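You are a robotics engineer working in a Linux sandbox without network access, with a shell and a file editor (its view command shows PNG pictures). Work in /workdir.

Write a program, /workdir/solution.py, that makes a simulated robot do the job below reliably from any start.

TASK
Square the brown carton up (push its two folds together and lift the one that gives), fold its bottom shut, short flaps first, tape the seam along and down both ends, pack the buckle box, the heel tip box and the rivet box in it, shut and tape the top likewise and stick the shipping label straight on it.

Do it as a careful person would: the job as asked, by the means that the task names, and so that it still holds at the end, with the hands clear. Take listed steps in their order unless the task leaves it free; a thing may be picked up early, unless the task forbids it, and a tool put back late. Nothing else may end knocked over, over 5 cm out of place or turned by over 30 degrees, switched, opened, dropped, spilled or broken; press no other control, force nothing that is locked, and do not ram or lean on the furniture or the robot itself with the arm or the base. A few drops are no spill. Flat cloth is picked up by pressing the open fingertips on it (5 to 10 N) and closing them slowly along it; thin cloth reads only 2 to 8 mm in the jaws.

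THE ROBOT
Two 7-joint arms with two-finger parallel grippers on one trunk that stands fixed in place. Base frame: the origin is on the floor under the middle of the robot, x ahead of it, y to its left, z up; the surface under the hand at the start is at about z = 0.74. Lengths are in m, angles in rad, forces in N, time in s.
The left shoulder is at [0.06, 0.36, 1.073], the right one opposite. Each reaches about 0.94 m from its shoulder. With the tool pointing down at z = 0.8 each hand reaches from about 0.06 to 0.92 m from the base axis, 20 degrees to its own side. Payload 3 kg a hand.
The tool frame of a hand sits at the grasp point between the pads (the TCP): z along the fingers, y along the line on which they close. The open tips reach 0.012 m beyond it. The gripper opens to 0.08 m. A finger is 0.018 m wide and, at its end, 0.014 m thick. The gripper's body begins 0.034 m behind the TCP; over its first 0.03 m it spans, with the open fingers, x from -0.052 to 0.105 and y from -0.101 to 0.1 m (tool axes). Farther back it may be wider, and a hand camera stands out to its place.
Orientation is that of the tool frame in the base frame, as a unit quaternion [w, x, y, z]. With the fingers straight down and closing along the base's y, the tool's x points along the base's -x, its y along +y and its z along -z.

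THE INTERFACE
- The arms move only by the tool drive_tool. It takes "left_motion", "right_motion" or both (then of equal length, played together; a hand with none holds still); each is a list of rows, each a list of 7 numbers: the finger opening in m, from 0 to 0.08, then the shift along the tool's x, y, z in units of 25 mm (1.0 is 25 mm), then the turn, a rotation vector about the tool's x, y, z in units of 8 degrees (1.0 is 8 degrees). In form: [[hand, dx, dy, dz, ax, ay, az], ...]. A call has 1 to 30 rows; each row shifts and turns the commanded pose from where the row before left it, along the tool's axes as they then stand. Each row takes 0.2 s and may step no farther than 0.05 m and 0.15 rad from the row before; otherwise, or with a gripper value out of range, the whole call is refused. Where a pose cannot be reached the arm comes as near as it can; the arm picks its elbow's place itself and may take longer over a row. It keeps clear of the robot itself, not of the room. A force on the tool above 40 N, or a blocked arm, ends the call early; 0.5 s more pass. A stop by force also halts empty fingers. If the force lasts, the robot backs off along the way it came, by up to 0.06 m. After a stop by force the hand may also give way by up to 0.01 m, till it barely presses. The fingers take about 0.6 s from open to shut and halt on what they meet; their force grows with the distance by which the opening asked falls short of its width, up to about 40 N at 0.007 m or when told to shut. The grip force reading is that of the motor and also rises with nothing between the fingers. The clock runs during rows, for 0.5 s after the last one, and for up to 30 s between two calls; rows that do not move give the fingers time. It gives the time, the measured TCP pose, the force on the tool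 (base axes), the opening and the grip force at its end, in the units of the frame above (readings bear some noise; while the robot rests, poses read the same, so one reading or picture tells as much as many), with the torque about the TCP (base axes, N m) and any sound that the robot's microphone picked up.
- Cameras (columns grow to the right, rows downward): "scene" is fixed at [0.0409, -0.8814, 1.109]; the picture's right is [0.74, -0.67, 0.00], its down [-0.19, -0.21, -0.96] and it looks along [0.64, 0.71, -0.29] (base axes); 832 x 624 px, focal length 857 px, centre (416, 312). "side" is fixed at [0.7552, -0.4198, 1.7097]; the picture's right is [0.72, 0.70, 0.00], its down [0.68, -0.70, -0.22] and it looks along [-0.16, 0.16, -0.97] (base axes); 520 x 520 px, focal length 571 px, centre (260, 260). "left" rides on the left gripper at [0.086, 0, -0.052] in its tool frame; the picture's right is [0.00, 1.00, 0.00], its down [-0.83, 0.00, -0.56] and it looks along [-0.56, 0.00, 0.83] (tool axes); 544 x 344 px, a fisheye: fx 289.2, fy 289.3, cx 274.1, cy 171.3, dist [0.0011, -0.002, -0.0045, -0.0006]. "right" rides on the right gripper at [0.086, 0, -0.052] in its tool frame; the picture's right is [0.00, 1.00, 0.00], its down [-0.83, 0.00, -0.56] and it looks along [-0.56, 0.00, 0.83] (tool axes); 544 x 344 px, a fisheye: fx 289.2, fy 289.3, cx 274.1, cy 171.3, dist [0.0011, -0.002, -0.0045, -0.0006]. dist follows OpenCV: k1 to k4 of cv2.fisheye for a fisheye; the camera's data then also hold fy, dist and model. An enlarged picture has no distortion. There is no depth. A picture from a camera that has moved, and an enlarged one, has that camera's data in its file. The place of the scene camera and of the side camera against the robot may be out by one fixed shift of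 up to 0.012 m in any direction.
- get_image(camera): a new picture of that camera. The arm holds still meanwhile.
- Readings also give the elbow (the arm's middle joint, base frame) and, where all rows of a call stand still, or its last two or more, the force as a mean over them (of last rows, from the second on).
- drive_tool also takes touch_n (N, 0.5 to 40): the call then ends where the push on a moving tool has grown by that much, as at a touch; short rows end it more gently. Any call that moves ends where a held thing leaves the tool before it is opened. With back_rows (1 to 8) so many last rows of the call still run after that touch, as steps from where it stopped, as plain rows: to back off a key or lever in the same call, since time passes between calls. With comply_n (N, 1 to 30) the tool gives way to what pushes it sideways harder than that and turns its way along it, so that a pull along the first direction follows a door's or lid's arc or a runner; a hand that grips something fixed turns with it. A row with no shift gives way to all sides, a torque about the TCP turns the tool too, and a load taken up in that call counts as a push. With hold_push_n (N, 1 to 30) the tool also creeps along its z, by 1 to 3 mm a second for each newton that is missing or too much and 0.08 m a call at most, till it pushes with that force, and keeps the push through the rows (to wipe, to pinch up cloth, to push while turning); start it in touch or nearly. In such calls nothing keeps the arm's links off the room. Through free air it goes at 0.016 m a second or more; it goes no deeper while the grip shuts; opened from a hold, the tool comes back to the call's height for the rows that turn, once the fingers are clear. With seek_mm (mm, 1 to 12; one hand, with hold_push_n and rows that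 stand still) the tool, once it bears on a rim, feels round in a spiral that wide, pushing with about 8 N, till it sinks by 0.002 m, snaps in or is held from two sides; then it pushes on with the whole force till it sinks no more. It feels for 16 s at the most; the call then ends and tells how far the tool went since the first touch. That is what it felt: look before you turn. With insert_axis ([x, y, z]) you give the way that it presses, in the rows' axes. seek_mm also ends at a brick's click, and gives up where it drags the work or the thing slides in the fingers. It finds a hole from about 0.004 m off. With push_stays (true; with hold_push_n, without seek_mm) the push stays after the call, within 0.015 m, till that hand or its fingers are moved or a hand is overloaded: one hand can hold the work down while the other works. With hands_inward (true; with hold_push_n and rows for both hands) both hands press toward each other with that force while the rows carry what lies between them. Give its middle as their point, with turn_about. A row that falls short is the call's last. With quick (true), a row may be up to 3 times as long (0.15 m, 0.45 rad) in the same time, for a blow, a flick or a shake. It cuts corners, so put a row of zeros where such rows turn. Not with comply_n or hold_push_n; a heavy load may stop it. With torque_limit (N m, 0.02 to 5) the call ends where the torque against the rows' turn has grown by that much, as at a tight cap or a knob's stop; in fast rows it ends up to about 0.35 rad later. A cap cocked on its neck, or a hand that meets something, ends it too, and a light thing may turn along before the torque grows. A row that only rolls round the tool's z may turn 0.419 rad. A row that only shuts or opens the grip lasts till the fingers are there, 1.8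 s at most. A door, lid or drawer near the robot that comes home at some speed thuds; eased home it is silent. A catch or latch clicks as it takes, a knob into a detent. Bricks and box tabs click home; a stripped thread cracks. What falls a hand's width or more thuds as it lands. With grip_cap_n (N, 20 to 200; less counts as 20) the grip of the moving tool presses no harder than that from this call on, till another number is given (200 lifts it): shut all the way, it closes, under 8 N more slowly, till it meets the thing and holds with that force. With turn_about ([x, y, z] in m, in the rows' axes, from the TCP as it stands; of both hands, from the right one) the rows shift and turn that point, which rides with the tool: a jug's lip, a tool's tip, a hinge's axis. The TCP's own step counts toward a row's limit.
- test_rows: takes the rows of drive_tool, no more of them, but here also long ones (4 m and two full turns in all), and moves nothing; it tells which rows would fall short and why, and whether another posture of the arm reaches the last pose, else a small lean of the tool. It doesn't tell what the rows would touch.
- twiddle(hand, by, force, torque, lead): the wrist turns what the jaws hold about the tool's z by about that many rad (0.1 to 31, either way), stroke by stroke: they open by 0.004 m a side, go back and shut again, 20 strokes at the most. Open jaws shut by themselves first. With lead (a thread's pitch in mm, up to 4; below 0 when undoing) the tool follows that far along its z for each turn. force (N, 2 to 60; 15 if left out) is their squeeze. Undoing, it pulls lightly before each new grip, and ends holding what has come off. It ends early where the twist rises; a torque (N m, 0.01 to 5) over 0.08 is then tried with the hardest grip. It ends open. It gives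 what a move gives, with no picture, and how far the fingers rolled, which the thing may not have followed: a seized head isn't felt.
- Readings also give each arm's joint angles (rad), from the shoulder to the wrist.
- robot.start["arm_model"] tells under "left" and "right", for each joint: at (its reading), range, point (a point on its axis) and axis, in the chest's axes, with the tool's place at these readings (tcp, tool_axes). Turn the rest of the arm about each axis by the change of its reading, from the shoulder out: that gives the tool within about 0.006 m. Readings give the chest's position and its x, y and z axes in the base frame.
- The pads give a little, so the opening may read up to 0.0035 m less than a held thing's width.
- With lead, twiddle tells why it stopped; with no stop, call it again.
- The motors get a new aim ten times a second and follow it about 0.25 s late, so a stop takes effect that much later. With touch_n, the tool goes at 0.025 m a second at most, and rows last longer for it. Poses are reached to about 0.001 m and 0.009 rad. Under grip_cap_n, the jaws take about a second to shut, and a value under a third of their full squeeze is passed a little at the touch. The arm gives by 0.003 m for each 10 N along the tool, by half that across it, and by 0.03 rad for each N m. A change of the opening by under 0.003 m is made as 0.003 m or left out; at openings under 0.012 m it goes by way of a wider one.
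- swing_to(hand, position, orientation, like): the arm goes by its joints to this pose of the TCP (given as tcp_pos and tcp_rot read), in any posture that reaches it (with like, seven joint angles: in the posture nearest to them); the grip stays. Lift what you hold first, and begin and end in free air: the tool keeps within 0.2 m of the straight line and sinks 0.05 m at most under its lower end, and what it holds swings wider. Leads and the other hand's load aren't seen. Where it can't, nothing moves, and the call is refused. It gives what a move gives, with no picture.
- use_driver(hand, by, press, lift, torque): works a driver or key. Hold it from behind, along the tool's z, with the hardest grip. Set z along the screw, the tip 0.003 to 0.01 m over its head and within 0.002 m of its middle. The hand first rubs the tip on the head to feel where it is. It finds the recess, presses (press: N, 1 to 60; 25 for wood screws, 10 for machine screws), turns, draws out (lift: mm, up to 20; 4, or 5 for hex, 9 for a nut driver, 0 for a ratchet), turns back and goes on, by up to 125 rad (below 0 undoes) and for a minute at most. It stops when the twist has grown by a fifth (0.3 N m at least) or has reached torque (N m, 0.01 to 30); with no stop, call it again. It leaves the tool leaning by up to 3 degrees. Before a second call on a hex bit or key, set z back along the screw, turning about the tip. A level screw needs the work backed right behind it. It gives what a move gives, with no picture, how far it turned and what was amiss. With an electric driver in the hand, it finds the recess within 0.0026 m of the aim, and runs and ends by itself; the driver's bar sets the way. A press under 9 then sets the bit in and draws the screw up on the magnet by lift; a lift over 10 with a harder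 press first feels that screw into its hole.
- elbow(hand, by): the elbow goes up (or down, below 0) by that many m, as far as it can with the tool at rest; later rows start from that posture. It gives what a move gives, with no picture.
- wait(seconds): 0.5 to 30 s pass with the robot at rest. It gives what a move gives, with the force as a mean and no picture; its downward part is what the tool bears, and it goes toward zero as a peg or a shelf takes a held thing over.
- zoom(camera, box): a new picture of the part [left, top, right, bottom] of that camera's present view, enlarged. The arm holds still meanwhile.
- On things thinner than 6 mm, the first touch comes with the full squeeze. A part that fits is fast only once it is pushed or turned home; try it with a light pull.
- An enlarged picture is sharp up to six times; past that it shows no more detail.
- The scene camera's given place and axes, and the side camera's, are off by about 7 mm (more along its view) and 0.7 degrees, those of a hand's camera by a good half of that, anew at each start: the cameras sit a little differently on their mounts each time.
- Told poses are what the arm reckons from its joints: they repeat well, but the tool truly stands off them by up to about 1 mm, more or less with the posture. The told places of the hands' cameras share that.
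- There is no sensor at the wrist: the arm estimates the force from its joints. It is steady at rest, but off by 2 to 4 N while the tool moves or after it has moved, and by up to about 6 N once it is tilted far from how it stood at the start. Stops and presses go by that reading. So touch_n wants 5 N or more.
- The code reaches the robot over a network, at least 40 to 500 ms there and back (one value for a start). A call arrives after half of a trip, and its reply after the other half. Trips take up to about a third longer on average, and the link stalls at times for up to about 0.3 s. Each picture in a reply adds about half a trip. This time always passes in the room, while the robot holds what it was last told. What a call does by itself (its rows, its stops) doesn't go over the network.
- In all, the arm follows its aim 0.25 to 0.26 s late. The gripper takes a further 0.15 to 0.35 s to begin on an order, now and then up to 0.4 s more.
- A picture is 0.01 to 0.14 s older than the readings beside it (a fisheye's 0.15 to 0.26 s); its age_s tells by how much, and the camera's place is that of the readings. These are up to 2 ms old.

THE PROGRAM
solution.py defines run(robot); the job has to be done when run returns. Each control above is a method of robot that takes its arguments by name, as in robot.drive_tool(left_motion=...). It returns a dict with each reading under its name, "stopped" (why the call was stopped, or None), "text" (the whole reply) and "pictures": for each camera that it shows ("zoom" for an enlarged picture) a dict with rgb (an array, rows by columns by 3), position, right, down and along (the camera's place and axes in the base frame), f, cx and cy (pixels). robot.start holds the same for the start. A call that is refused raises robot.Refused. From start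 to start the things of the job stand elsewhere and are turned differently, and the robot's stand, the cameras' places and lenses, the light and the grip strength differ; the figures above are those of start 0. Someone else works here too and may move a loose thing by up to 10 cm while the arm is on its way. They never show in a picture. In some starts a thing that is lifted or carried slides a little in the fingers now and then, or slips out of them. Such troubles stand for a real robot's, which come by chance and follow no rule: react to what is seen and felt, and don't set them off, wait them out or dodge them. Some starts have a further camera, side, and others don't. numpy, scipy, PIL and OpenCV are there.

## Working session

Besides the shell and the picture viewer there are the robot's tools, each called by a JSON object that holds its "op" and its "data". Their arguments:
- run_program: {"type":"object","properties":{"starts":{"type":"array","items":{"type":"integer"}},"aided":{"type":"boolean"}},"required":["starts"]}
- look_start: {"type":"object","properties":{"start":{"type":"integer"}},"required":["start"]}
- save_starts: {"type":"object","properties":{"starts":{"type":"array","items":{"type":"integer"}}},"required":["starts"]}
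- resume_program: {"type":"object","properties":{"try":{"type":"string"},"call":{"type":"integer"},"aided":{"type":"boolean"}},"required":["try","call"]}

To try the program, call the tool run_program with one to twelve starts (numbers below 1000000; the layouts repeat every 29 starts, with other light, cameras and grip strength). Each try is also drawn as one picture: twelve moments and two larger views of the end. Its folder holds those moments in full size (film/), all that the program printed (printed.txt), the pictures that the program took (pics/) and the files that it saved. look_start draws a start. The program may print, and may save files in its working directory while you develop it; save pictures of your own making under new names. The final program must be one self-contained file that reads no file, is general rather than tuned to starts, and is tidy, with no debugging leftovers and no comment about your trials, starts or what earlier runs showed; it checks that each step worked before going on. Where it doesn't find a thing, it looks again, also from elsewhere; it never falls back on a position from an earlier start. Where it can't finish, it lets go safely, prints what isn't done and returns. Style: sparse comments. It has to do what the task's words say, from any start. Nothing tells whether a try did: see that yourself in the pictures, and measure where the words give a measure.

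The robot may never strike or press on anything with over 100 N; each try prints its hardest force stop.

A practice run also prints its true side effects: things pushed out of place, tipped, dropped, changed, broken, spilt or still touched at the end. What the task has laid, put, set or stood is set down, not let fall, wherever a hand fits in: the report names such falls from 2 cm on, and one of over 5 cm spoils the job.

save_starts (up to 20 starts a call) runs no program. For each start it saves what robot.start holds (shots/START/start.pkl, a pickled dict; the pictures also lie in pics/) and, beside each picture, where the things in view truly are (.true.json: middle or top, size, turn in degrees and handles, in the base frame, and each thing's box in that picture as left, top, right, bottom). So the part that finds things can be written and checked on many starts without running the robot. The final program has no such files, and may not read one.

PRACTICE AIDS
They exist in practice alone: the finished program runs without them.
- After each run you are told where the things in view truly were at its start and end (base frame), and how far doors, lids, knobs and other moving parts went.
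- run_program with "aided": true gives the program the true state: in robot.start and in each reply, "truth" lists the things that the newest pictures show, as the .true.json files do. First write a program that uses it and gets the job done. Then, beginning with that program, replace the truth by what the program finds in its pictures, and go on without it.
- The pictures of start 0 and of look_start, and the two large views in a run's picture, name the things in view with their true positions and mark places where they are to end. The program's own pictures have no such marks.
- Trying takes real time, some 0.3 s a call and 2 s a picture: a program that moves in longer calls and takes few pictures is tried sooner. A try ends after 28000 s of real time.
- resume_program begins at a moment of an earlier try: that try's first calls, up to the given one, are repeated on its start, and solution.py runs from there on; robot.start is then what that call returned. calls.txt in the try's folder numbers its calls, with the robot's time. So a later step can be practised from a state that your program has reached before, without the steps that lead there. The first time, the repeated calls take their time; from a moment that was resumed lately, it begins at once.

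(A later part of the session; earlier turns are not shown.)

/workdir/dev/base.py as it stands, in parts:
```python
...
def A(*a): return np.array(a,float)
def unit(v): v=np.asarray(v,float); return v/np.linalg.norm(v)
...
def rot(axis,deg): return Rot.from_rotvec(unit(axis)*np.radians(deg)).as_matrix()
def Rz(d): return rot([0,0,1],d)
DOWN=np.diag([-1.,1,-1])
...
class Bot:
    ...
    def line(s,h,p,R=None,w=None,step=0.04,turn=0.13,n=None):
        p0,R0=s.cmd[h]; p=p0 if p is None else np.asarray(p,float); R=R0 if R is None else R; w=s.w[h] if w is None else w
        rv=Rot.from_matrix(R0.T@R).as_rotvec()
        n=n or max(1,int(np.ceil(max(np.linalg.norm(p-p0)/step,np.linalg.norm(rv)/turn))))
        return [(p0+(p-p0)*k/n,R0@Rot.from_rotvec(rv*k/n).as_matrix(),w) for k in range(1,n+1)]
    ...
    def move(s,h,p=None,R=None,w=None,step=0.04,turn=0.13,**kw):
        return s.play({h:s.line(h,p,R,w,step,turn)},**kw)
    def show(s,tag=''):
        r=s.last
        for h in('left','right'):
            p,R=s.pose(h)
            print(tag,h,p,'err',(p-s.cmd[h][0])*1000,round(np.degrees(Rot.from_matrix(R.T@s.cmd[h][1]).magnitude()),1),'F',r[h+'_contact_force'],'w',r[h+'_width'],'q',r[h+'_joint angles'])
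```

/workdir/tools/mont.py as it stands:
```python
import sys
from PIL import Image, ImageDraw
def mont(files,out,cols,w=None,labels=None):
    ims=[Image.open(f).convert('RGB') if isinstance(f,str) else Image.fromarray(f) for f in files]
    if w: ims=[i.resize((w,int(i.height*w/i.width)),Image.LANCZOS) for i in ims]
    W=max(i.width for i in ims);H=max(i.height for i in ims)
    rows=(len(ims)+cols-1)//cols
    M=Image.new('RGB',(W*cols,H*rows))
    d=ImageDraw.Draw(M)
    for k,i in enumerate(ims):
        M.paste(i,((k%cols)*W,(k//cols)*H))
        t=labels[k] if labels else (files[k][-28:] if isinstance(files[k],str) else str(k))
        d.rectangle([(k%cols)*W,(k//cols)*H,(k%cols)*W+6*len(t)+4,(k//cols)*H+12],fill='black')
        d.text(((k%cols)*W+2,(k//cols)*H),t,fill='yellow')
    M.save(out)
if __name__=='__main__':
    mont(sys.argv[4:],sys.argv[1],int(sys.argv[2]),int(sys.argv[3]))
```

View /workdir/v/m.png

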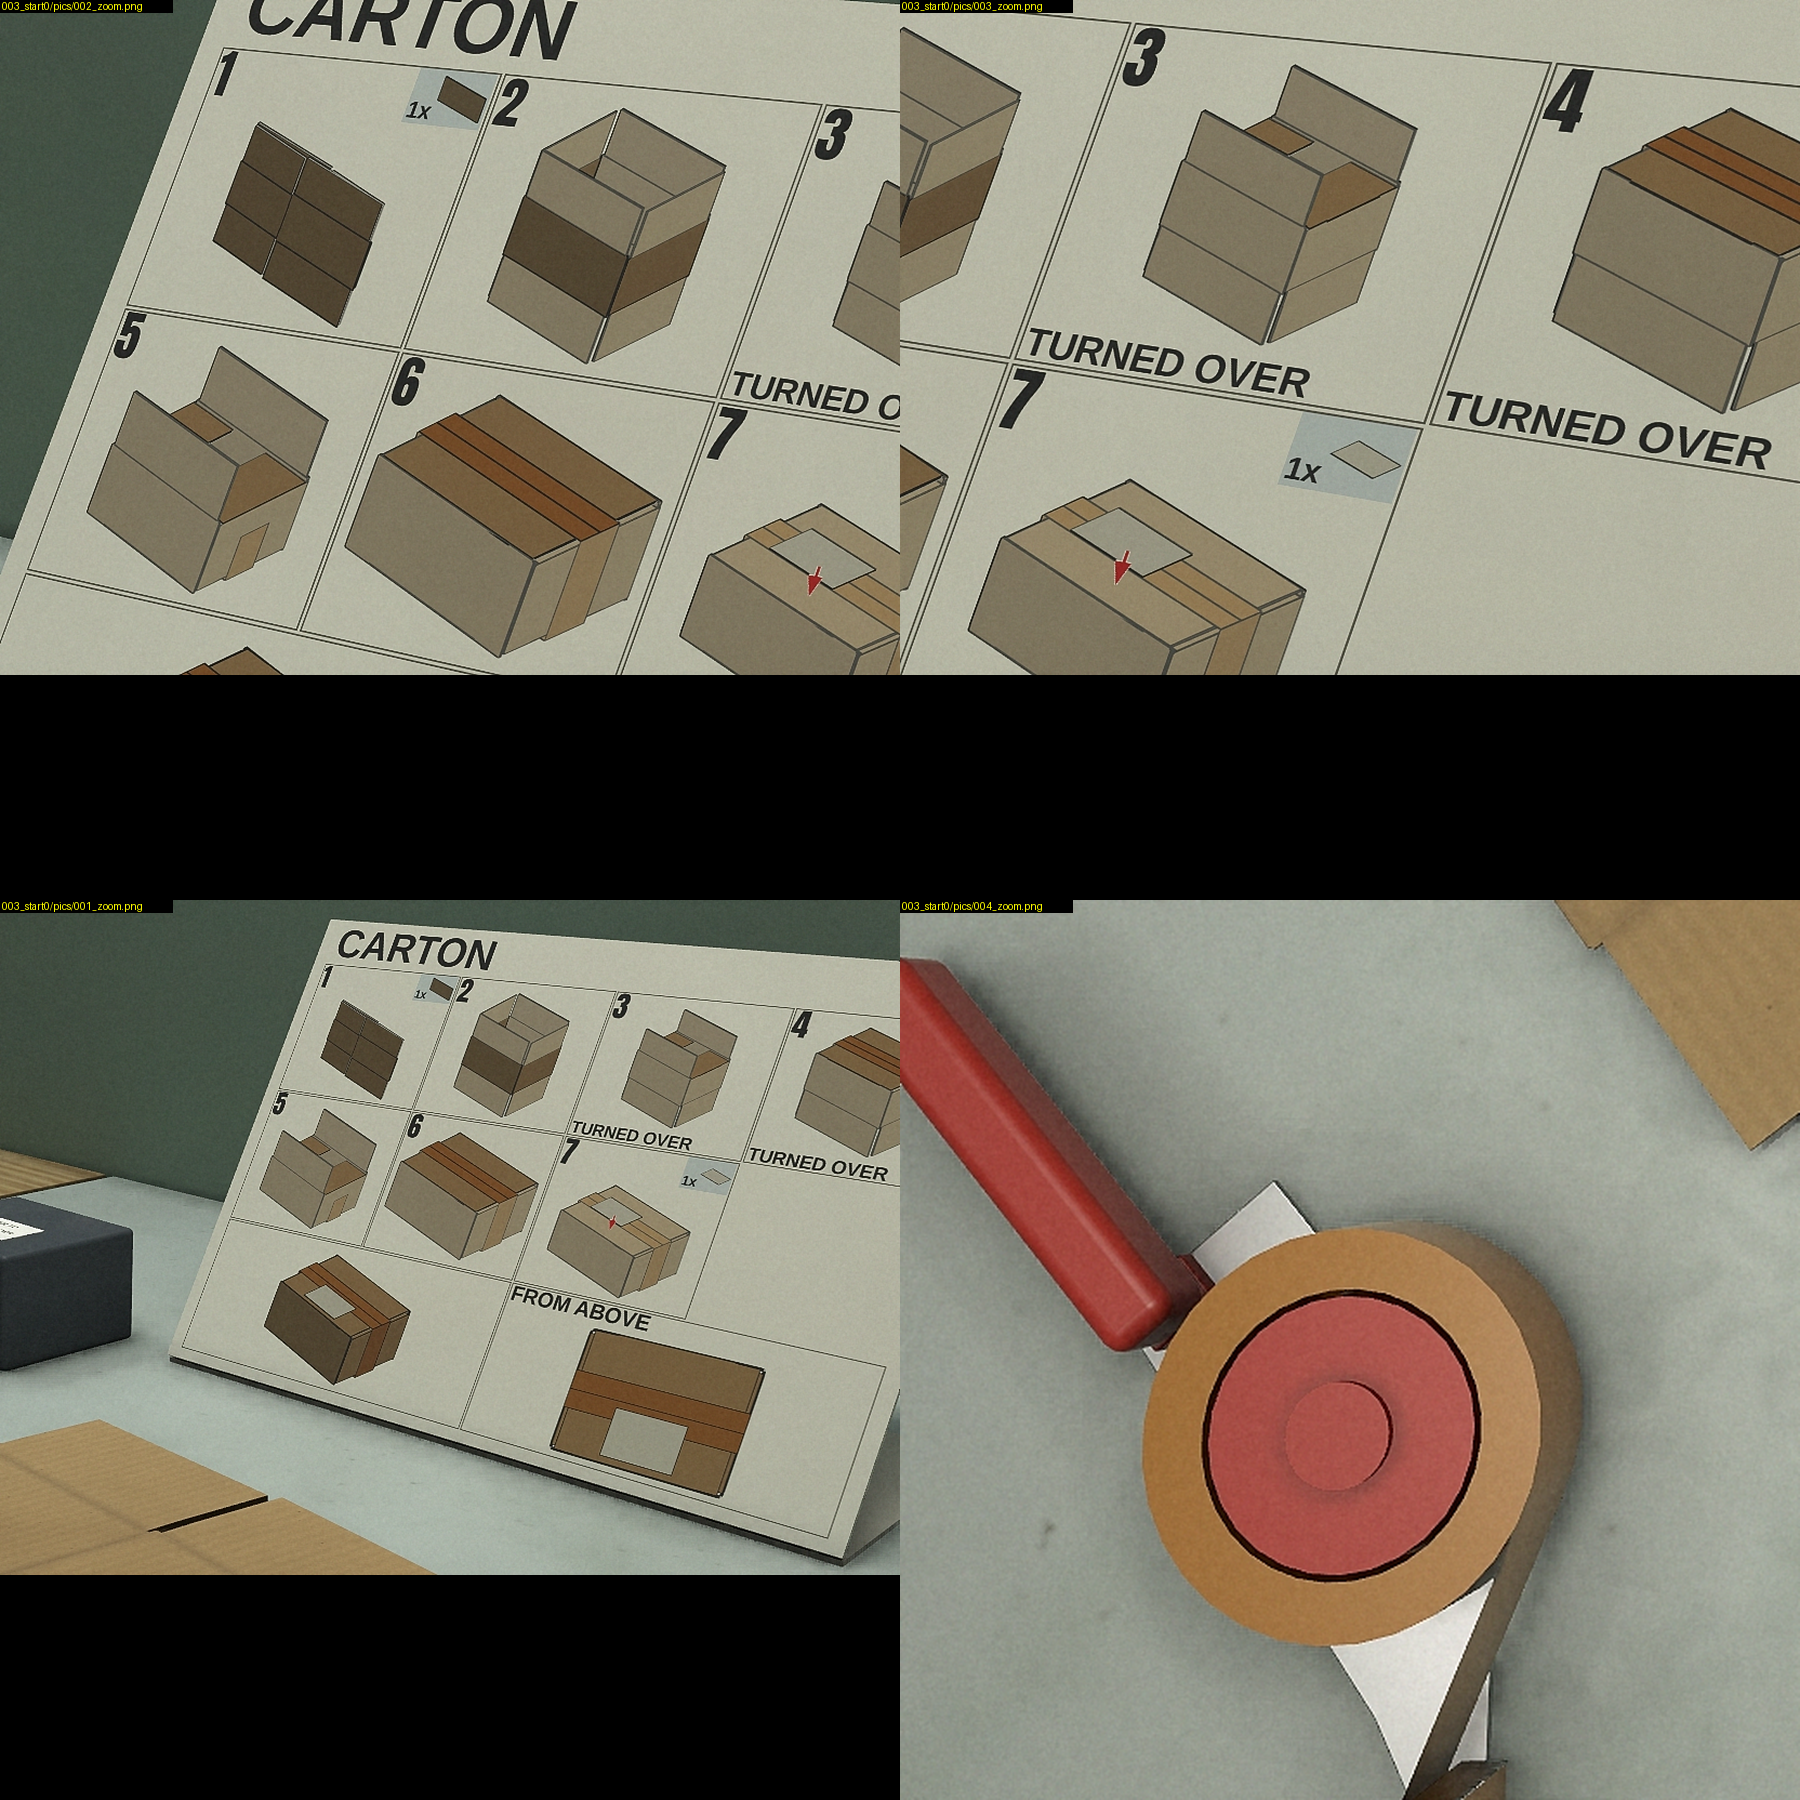

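View /workdir/v/m2.png

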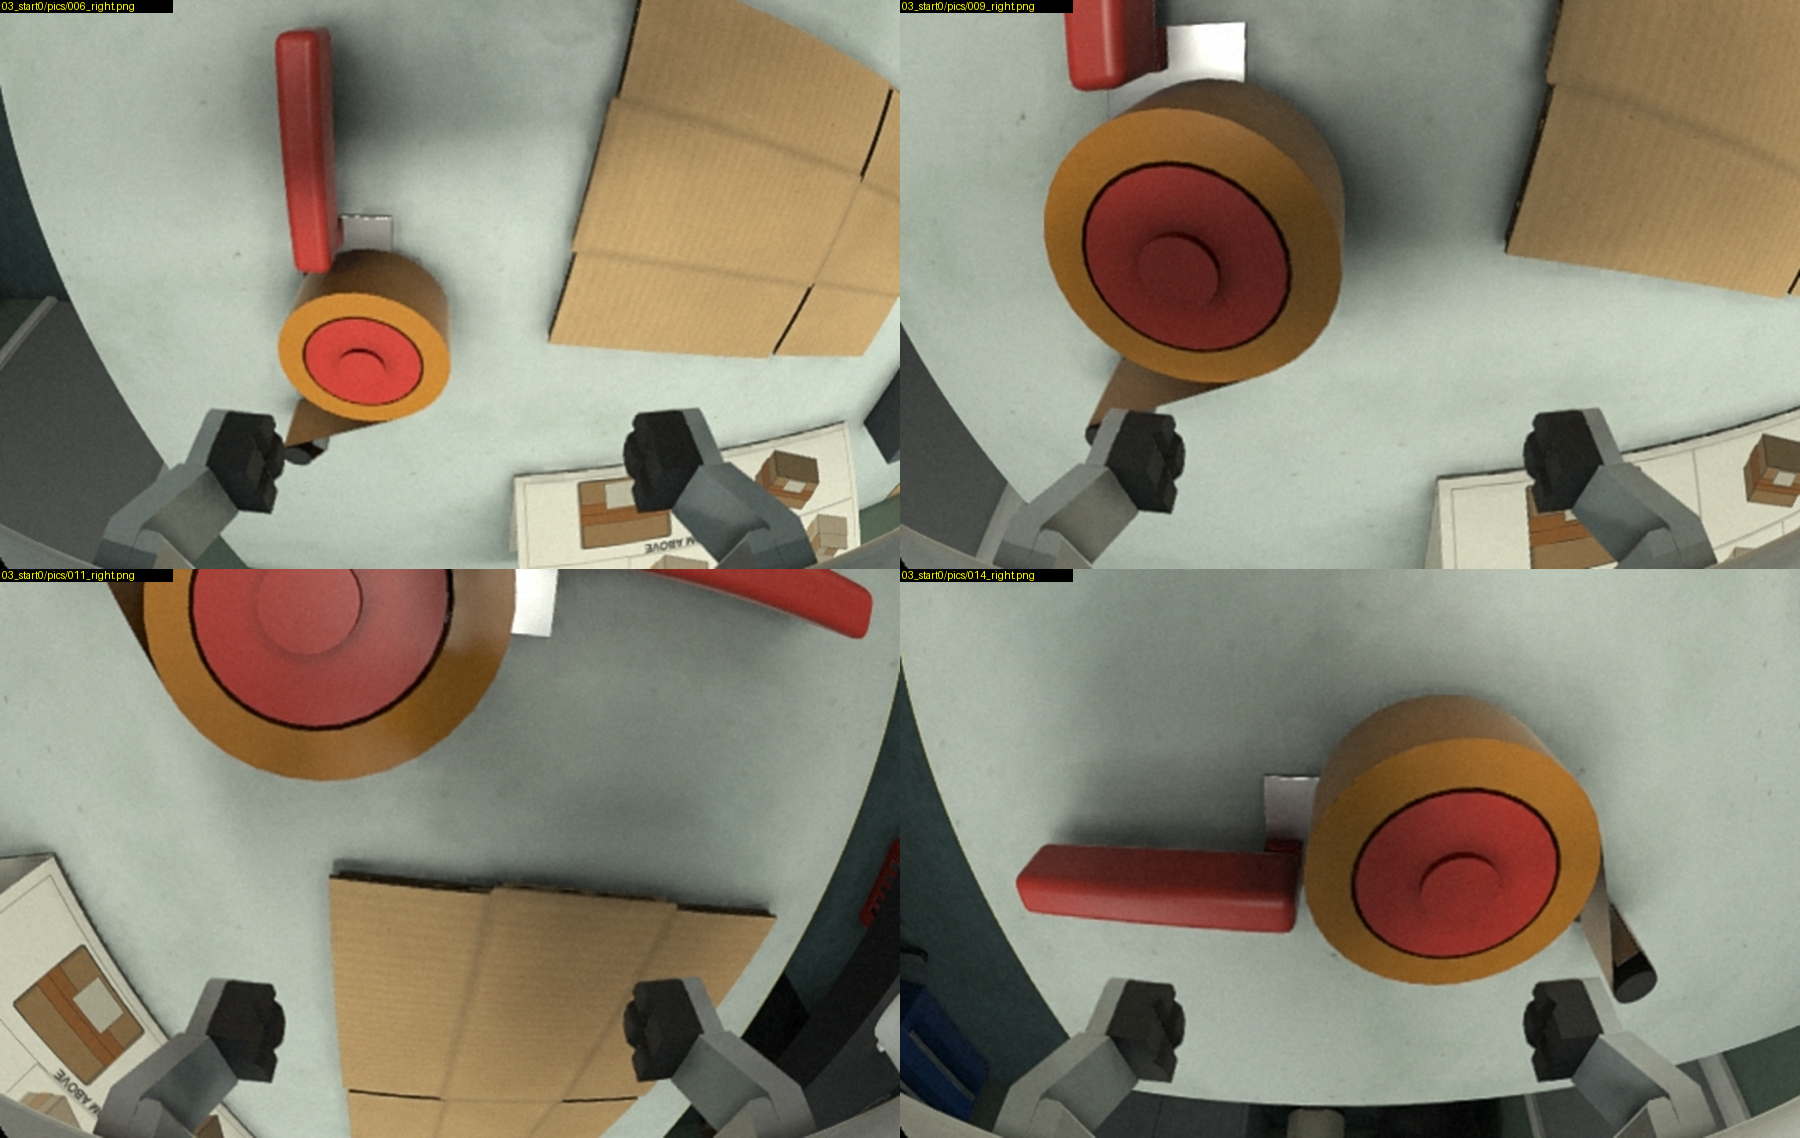

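```bash
cd /workdir; cat >> dev/base.py <<'E'
CAMP=A(0.086,0,-0.052); CAMA=unit([-0.56,0,0.83])
def look_pose(target,dist,az,el):
    """tool pose whose camera looks at target; az = heading of the view, el = its pitch below level"""
    d=A(np.cos(np.radians(el))*np.cos(np.radians(az)),np.cos(np.radians(el))*np.sin(np.radians(az)),-np.sin(np.radians(el)))
    R=Rz(az)@rot([0,1,0],-(55.9-el))@DOWN
    return np.asarray(target)-d*dist-R@CAMP,R
E
cat > dev/e1.py <<'E'
def run(robot):
    b=Bot(robot)
    r=robot.zoom(camera='side',box=[40,440,160,520])
    r=b.move('right',[0.55,-0.62,0.95],DOWN)
    N=A(0.715,-0.715,0.77)
    p,R=look_pose(N,0.2,0,90); print(p); b.move('right',p+[0,0,.03],R); b.show(); robot.zoom(camera='right',box=[172,72,372,272])
    p,R=look_pose(A(0.6,-0.68,0.77),0.3,0,90); print(p); b.move('right',p,R); b.show(); robot.zoom(camera='right',box=[102,2,442,342])
    b.move('right',[0.7,-0.7,0.95],Rz(90)@DOWN)
    p,R=look_pose(N,0.2,90,45); print(p); b.move('right',p,R); b.show(); robot.zoom(camera='right',box=[172,72,372,272])
    b.move('right',[0.7,-0.7,0.95],Rz(90)@DOWN)
    b.move('right',[0.7,-0.7,0.95],Rz(0)@DOWN)
    b.move('right',[0.7,-0.7,0.95],Rz(-90)@DOWN)
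    p,R=look_pose(N,0.22,-120,50); print(p); b.move('right',p,R); b.show(); robot.zoom(camera='right',box=[172,72,372,272])
    b.move('right',[0.7,-0.7,0.95],Rz(-90)@DOWN)
    b.move('right',[0.6,-0.6,0.95],DOWN)
    p,R=look_pose(A(0.44,-0.54,0.745),0.2,0,40); print(p); b.move('right',p+[0,0,0.03],R); b.show(); robot.zoom(camera='right',box=[222,142,322,242])
    p,R=look_pose(A(0.49,-0.18,0.745),0.2,0,40); print(p); b.move('right',p+[0,0,0.03],R); b.show(); robot.zoom(camera='right',box=[222,142,322,242])
E
cat dev/base.py dev/e1.py > solution.py
```

```text
(no output)
```

{"op": "run_program", "data": {"starts": [0]}}

```text
start 0: the program ran to its end; ended at 37 s after 20 calls; force stops 0; side effects: none; picture: runs/004_start0/film.png
truly, at the start (base frame, m): brown carton middle [0.55, -0.288, 0.742], turned -98.0 degrees; buckle box middle [0.436, 0.031, 0.766], turned 101.0 degrees; brown carton inside top [0.509, -0.282, 0.818], turned -98.0 degrees; heel tip box middle [0.522, 0.048, 0.767], turned 101.0 degrees; rivet box middle [0.604, 0.064, 0.764], turned 101.0 degrees; shipping label middle [0.722, -0.034, 0.815], turned -91.0 degrees; brown carton front bottom flap middle [0.465, -0.275, 0.742], turned to 0.0 degrees (shut 90.0, open 0.0); brown carton left bottom flap middle [0.473, -0.246, 0.748], turned to 0.0 degrees (shut 90.0, open 0.0); brown carton back bottom flap middle [0.444, -0.424, 0.751], turned to 0.0 degrees (shut 90.0, open 0.0); brown carton right bottom flap middle [0.443, -0.454, 0.744], turned to -0.0 degrees (shut 90.0, open 0.0); brown carton left wall middle [0.555, -0.258, 0.748], turned to 2.0 degrees (shut 90.0, open 0.0); brown carton back wall middle [0.529, -0.436, 0.751], turned to 178.0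 degrees (shut 90.0, open 0.0); brown carton right wall middle [0.525, -0.466, 0.744], turned to 2.0 degrees (shut 90.0, open 0.0); order board middle [0.521, 0.038, 0.744], turned 11.0 degrees; brown carton left top flap middle [0.636, -0.269, 0.748], turned to 0.0 degrees (shut 90.0, open 0.0); brown carton front top flap middle [0.636, -0.3, 0.742], turned to 0.0 degrees (shut 90.0, open 0.0)
truly, at the end (base frame, m): brown carton middle [0.55, -0.288, 0.742], turned -98.0 degrees; buckle box middle [0.436, 0.031, 0.766], turned 101.0 degrees; brown carton inside top [0.509, -0.282, 0.818], turned -98.0 degrees; heel tip box middle [0.522, 0.048, 0.767], turned 101.0 degrees; rivet box middle [0.604, 0.064, 0.764], turned 101.0 degrees; shipping label middle [0.722, -0.034, 0.815], turned -91.0 degrees; brown carton left bottom flap middle [0.473, -0.246, 0.748], turned to 0.0 degrees (shut 90.0, open 0.0); brown carton front bottom flap middle [0.465, -0.275, 0.742], turned to 0.0 degrees (shut 90.0, open 0.0); brown carton left wall middle [0.555, -0.258, 0.748], turned to 2.0 degrees (shut 90.0, open 0.0); order board middle [0.521, 0.038, 0.744], turned 11.0 degrees; brown carton back bottom flap middle [0.444, -0.424, 0.751], turned to 0.0 degrees (shut 90.0, open 0.0); brown carton left top flap middle [0.636, -0.269, 0.748], turned to 0.0 degrees (shut 90.0, open 0.0); brown carton front top flap middle [0.636, -0.3, 0.742], turned to 0.0 degrees (shut 90.0, open 0.0); brown carton right bottom flap middle [0.443, -0.454, 0.744], turned to -0.0 degrees (shut 90.0, open 0.0); brown carton back wall middle [0.529, -0.436, 0.751], turned to 178.0 degrees (shut 90.0, open 0.0); brown carton right wall middle [0.525, -0.466, 0.744], turned to 2.0 degrees (shut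 90.0, open 0.0)
truly, parts that move: brown carton front bottom flap turns from 90 (shut) to 0 (open) degrees: 0 at the start, 0 to 0 on the way, 0 at the end; brown carton left bottom flap turns from 90 (shut) to 0 (open) degrees: 0 at the start, 0 to 0 on the way, 0 at the end; brown carton back bottom flap turns from 90 (shut) to 0 (open) degrees: 0 at the start, 0 to 0 on the way, 0 at the end; brown carton right bottom flap turns from 90 (shut) to 0 (open) degrees: -0 at the start, -0 to -0 on the way, -0 at the end; brown carton left wall turns from 90 (shut) to 0 (open) degrees: 2 at the start, 2 to 2 on the way, 2 at the end; brown carton back wall turns from 90 (shut) to 0 (open) degrees: 178 at the start, 178 to 178 on the way, 178 at the end; brown carton right wall turns from 90 (shut) to 0 (open) degrees: 2 at the start, 2 to 2 on the way, 2 at the end; brown carton left top flap turns from 90 (shut) to 0 (open) degrees: 0 at the start, 0 to 0 on the way, 0 at the end
[ 0.7571 -0.715   0.8787]
 left [0.5507 0.032  1.0861] err [0. 0. 0.] 0.0 F [1.0, 0.0, -1.2] w 0.0801 q [0.463, 0.117, 0.131, 1.881, -0.017, 1.143, 0.602]
 right [ 0.6993 -0.6888  0.9196] err [-57.76    26.2     10.8741] 9.3 F [0.4, 0.4, 1.4] w 0.0801 q [-0.347, 1.19, -0.234, 0.539, 0.024, 1.813, -0.475]
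[ 0.6421 -0.68    0.9787]
 left [0.5503 0.0319 1.0862] err [-0.4 -0.1  0.1] 0.1 F [0.3, -0.3, -1.6] w 0.0801 q [0.463, 0.117, 0.133, 1.881, -0.017, 1.145, 0.602]
 right [ 0.5739 -0.653   0.9704] err [-68.16    27.      -8.3259] 9.4 F [-0.5, 0.8, 0.7] w 0.0801 q [-0.215, 0.482, -0.29, 1.648, -0.07, 1.414, -0.475]
[ 0.715  -0.7621  0.8766]
 left [0.5507 0.0318 1.086 ] err [ 0.  -0.2 -0.1] 0.0 F [-0.4, -1.0, -1.0] w 0.0801 q [0.463, 0.119, 0.133, 1.881, -0.017, 1.143, 0.602]
 right [ 0.6633 -0.735   0.8808] err [-51.7     27.1399   4.1783] 9.2 F [-0.1, -1.5, -0.1] w 0.0801 q [-0.686, 0.707, 0.103, 1.548, 0.232, 0.881, -2.34]
[ 0.7403 -0.6712  0.8956]
 left [0.5507 0.0319 1.0861] err [ 0.  -0.1  0. ] 0.1 F [-0.7, -0.2, 0.1] w 0.0801 q [0.463, 0.117, 0.133, 1.881, -0.017, 1.143, 0.602]
 right [ 0.685  -0.6445  0.9043] err [-55.2618  26.7453   8.6546] 9.2 F [-0.4, -1.3, -0.7] w 0.0801 q [0.045, 0.623, -0.525, 1.761, 0.386, 0.726, 1.452]
[ 0.3837 -0.54    0.8471]
 left [0.5508 0.032  1.0861] err [0.1 0.  0. ] 0.0 F [0.0, 0.2, -0.9] w 0.0801 q [0.463, 0.119, 0.133, 1.881, -0.017, 1.143, 0.602]
 right [ 0.3348 -0.5135  0.8289] err [-48.9467  26.5    -48.2075] 9.5 F [-0.5, -1.1, -0.6] w 0.0801 q [-0.127, -0.007, -0.265, 2.848, 2.185, 0.197, -2.552]
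[ 0.4337 -0.18    0.8471]
 left [0.5506 0.0316 1.0861] err [-0.1 -0.4  0. ] 0.0 F [-0.3, 0.8, -1.6] w 0.0801 q [0.463, 0.119, 0.133, 1.881, -0.017, 1.143, 0.602]
 right [ 0.3847 -0.1528  0.8368] err [-49.0467  27.2    -40.3075] 9.3 F [-0.6, -1.4, -0.3] w 0.0801 q [-1.403, -0.407, 2.327, 2.529, 2.4, -0.113, -1.407]
```

```bash
cd /workdir; P=runs/004_start0/pics; python3 tools/mont.py v/m.png 3 600 $P/*zoom.png
```

```text
(no output)
```

View /workdir/v/m.png

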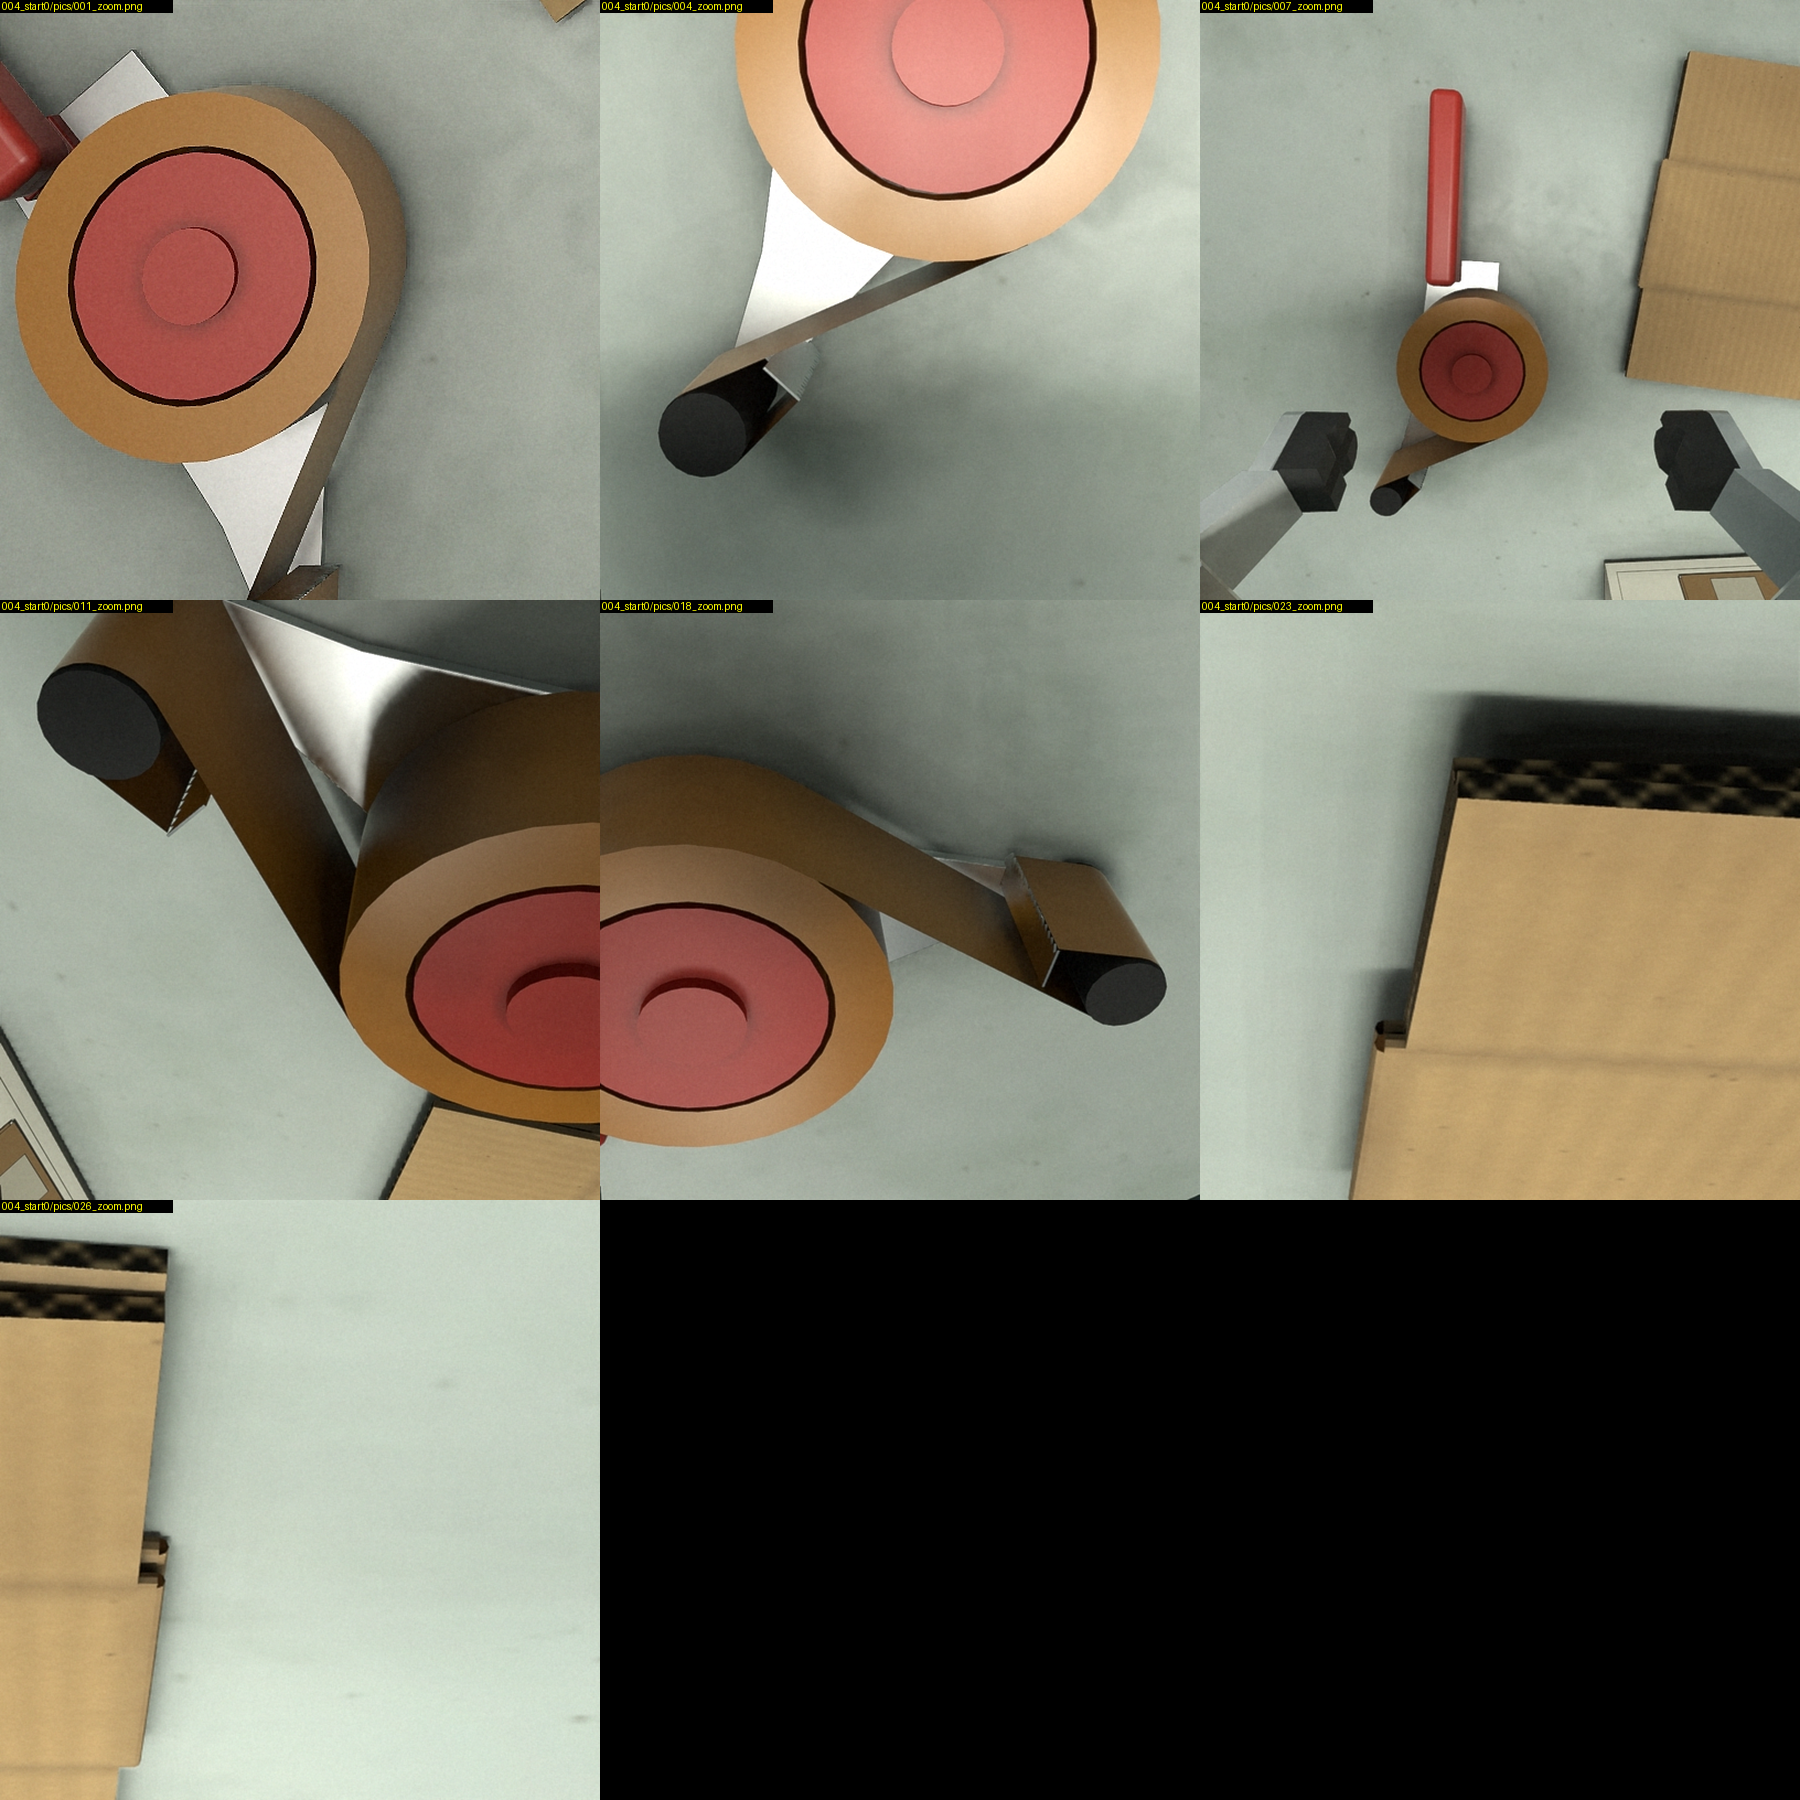

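```bash
cd /workdir
cat > dev/cam.py <<'E'
def project(c,P):
    P=np.asarray(P,float); d=P-np.asarray(c['position'])
    x,y,z=d@np.asarray(c['right']),d@np.asarray(c['down']),d@np.asarray(c['along'])
    if c.get('model')=='fisheye':
        r=np.maximum(np.hypot(x,y),1e-9); t=np.arctan2(r,z); k=c['dist']; t2=t*t
        s=t*(1+t2*(k[0]+t2*(k[1]+t2*(k[2]+t2*k[3]))))/r
        s=np.where(t<1.45,s,1e6)
        return np.stack([c['cx']+c['f']*s*x,c['cy']+c['fy']*s*y],-1)
    z=np.where(z>1e-3,z,1e-9)
    return np.stack([c['cx']+c['f']*x/z,c['cy']+c['f']*y/z],-1)
def ray(c,uv):
    uv=np.asarray(uv,float); x=(uv[...,0]-c['cx'])/c['f']; y=(uv[...,1]-c['cy'])/c.get('fy',c['f']); z=np.ones_like(x)
    if c.get('model')=='fisheye':
        r=np.maximum(np.hypot(x,y),1e-9); t=r.copy(); k=c['dist']
        for _ in range(8):
            t2=t*t; t=r/(1+t2*(k[0]+t2*(k[1]+t2*(k[2]+t2*k[3]))))
        x,y,z=x/r*np.sin(t),y/r*np.sin(t),np.cos(t)
    d=x[...,None]*np.asarray(c['right'])+y[...,None]*np.asarray(c['down'])+z[...,None]*np.asarray(c['along'])
    return d/np.linalg.norm(d,axis=-1,keepdims=True)
def on_z(c,uv,z):
    d=ray(c,uv); o=np.asarray(c['position']); return o+d*((z-o[2])/d[...,2])[...,None]
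def ortho(c,z,x0,x1,y0,y1,res):
    X,Y=np.meshgrid(np.arange(x1,x0,-res),np.arange(y1,y0,-res),indexing='ij')
    uv=project(c,np.stack([X,Y,np.full_like(X,z)],-1)).astype(np.float32)-0.5
    return cv2.remap(c['rgb'],uv[...,0],uv[...,1],cv2.INTER_LINEAR)
E
cat > tools/lib.py <<'E'
import json,glob,sys,os
from PIL import Image
exec(open('/workdir/dev/base.py').read()); exec(open('/workdir/dev/cam.py').read())
sys.path.insert(0,'/workdir/tools')
from mont import mont
def loadpic(f):
    f=f.replace('.png','').replace('.json',''); c=json.load(open(f+'.json'))
    c={k:(np.array(v) if isinstance(v,list) else v) for k,v in c.items()}
    c['rgb']=np.array(Image.open(f+'.png').convert('RGB')); return c
def start(s): return pickle.load(open(f'/workdir/shots/{s}/start.pkl','rb'))
def truth(s):
    T={}
    for f in glob.glob(f'/workdir/shots/{s}/pics/*.true.json'):
        for t in json.load(open(f))['things']: T[t['name']]=t
    return T
def lastrun(k=-1): return sorted(glob.glob('/workdir/runs/*'),key=lambda f:int(os.path.basename(f).split('_')[0]))[k]
E
python3 - <<'E'
exec(open('/workdir/tools/lib.py').read())
ims=[]
for s in range(29):
    d=start(s); P=d['pictures']
    im=None
    for n in ('right','left'):
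        o=ortho(P[n],0.74,0.2,1.1,-0.9,0.5,0.0036)
        if im is None: im=o
        else:
            m=im.sum(2)==0; im[m]=o[m]
    for x in np.arange(0.2,1.1,0.1): cv2.line(im,(0,int((1.1-x)/.0036)),(8 if abs(x-.5)>.01 else 400,int((1.1-x)/.0036)),(255,0,0),1)
    cv2.line(im,(int(.5/.0036),0),(int(.5/.0036),250),(255,0,0),1)
    ims.append(im)
mont(ims,'/workdir/v/m.png',5)
E
```

```text
(no output)
```

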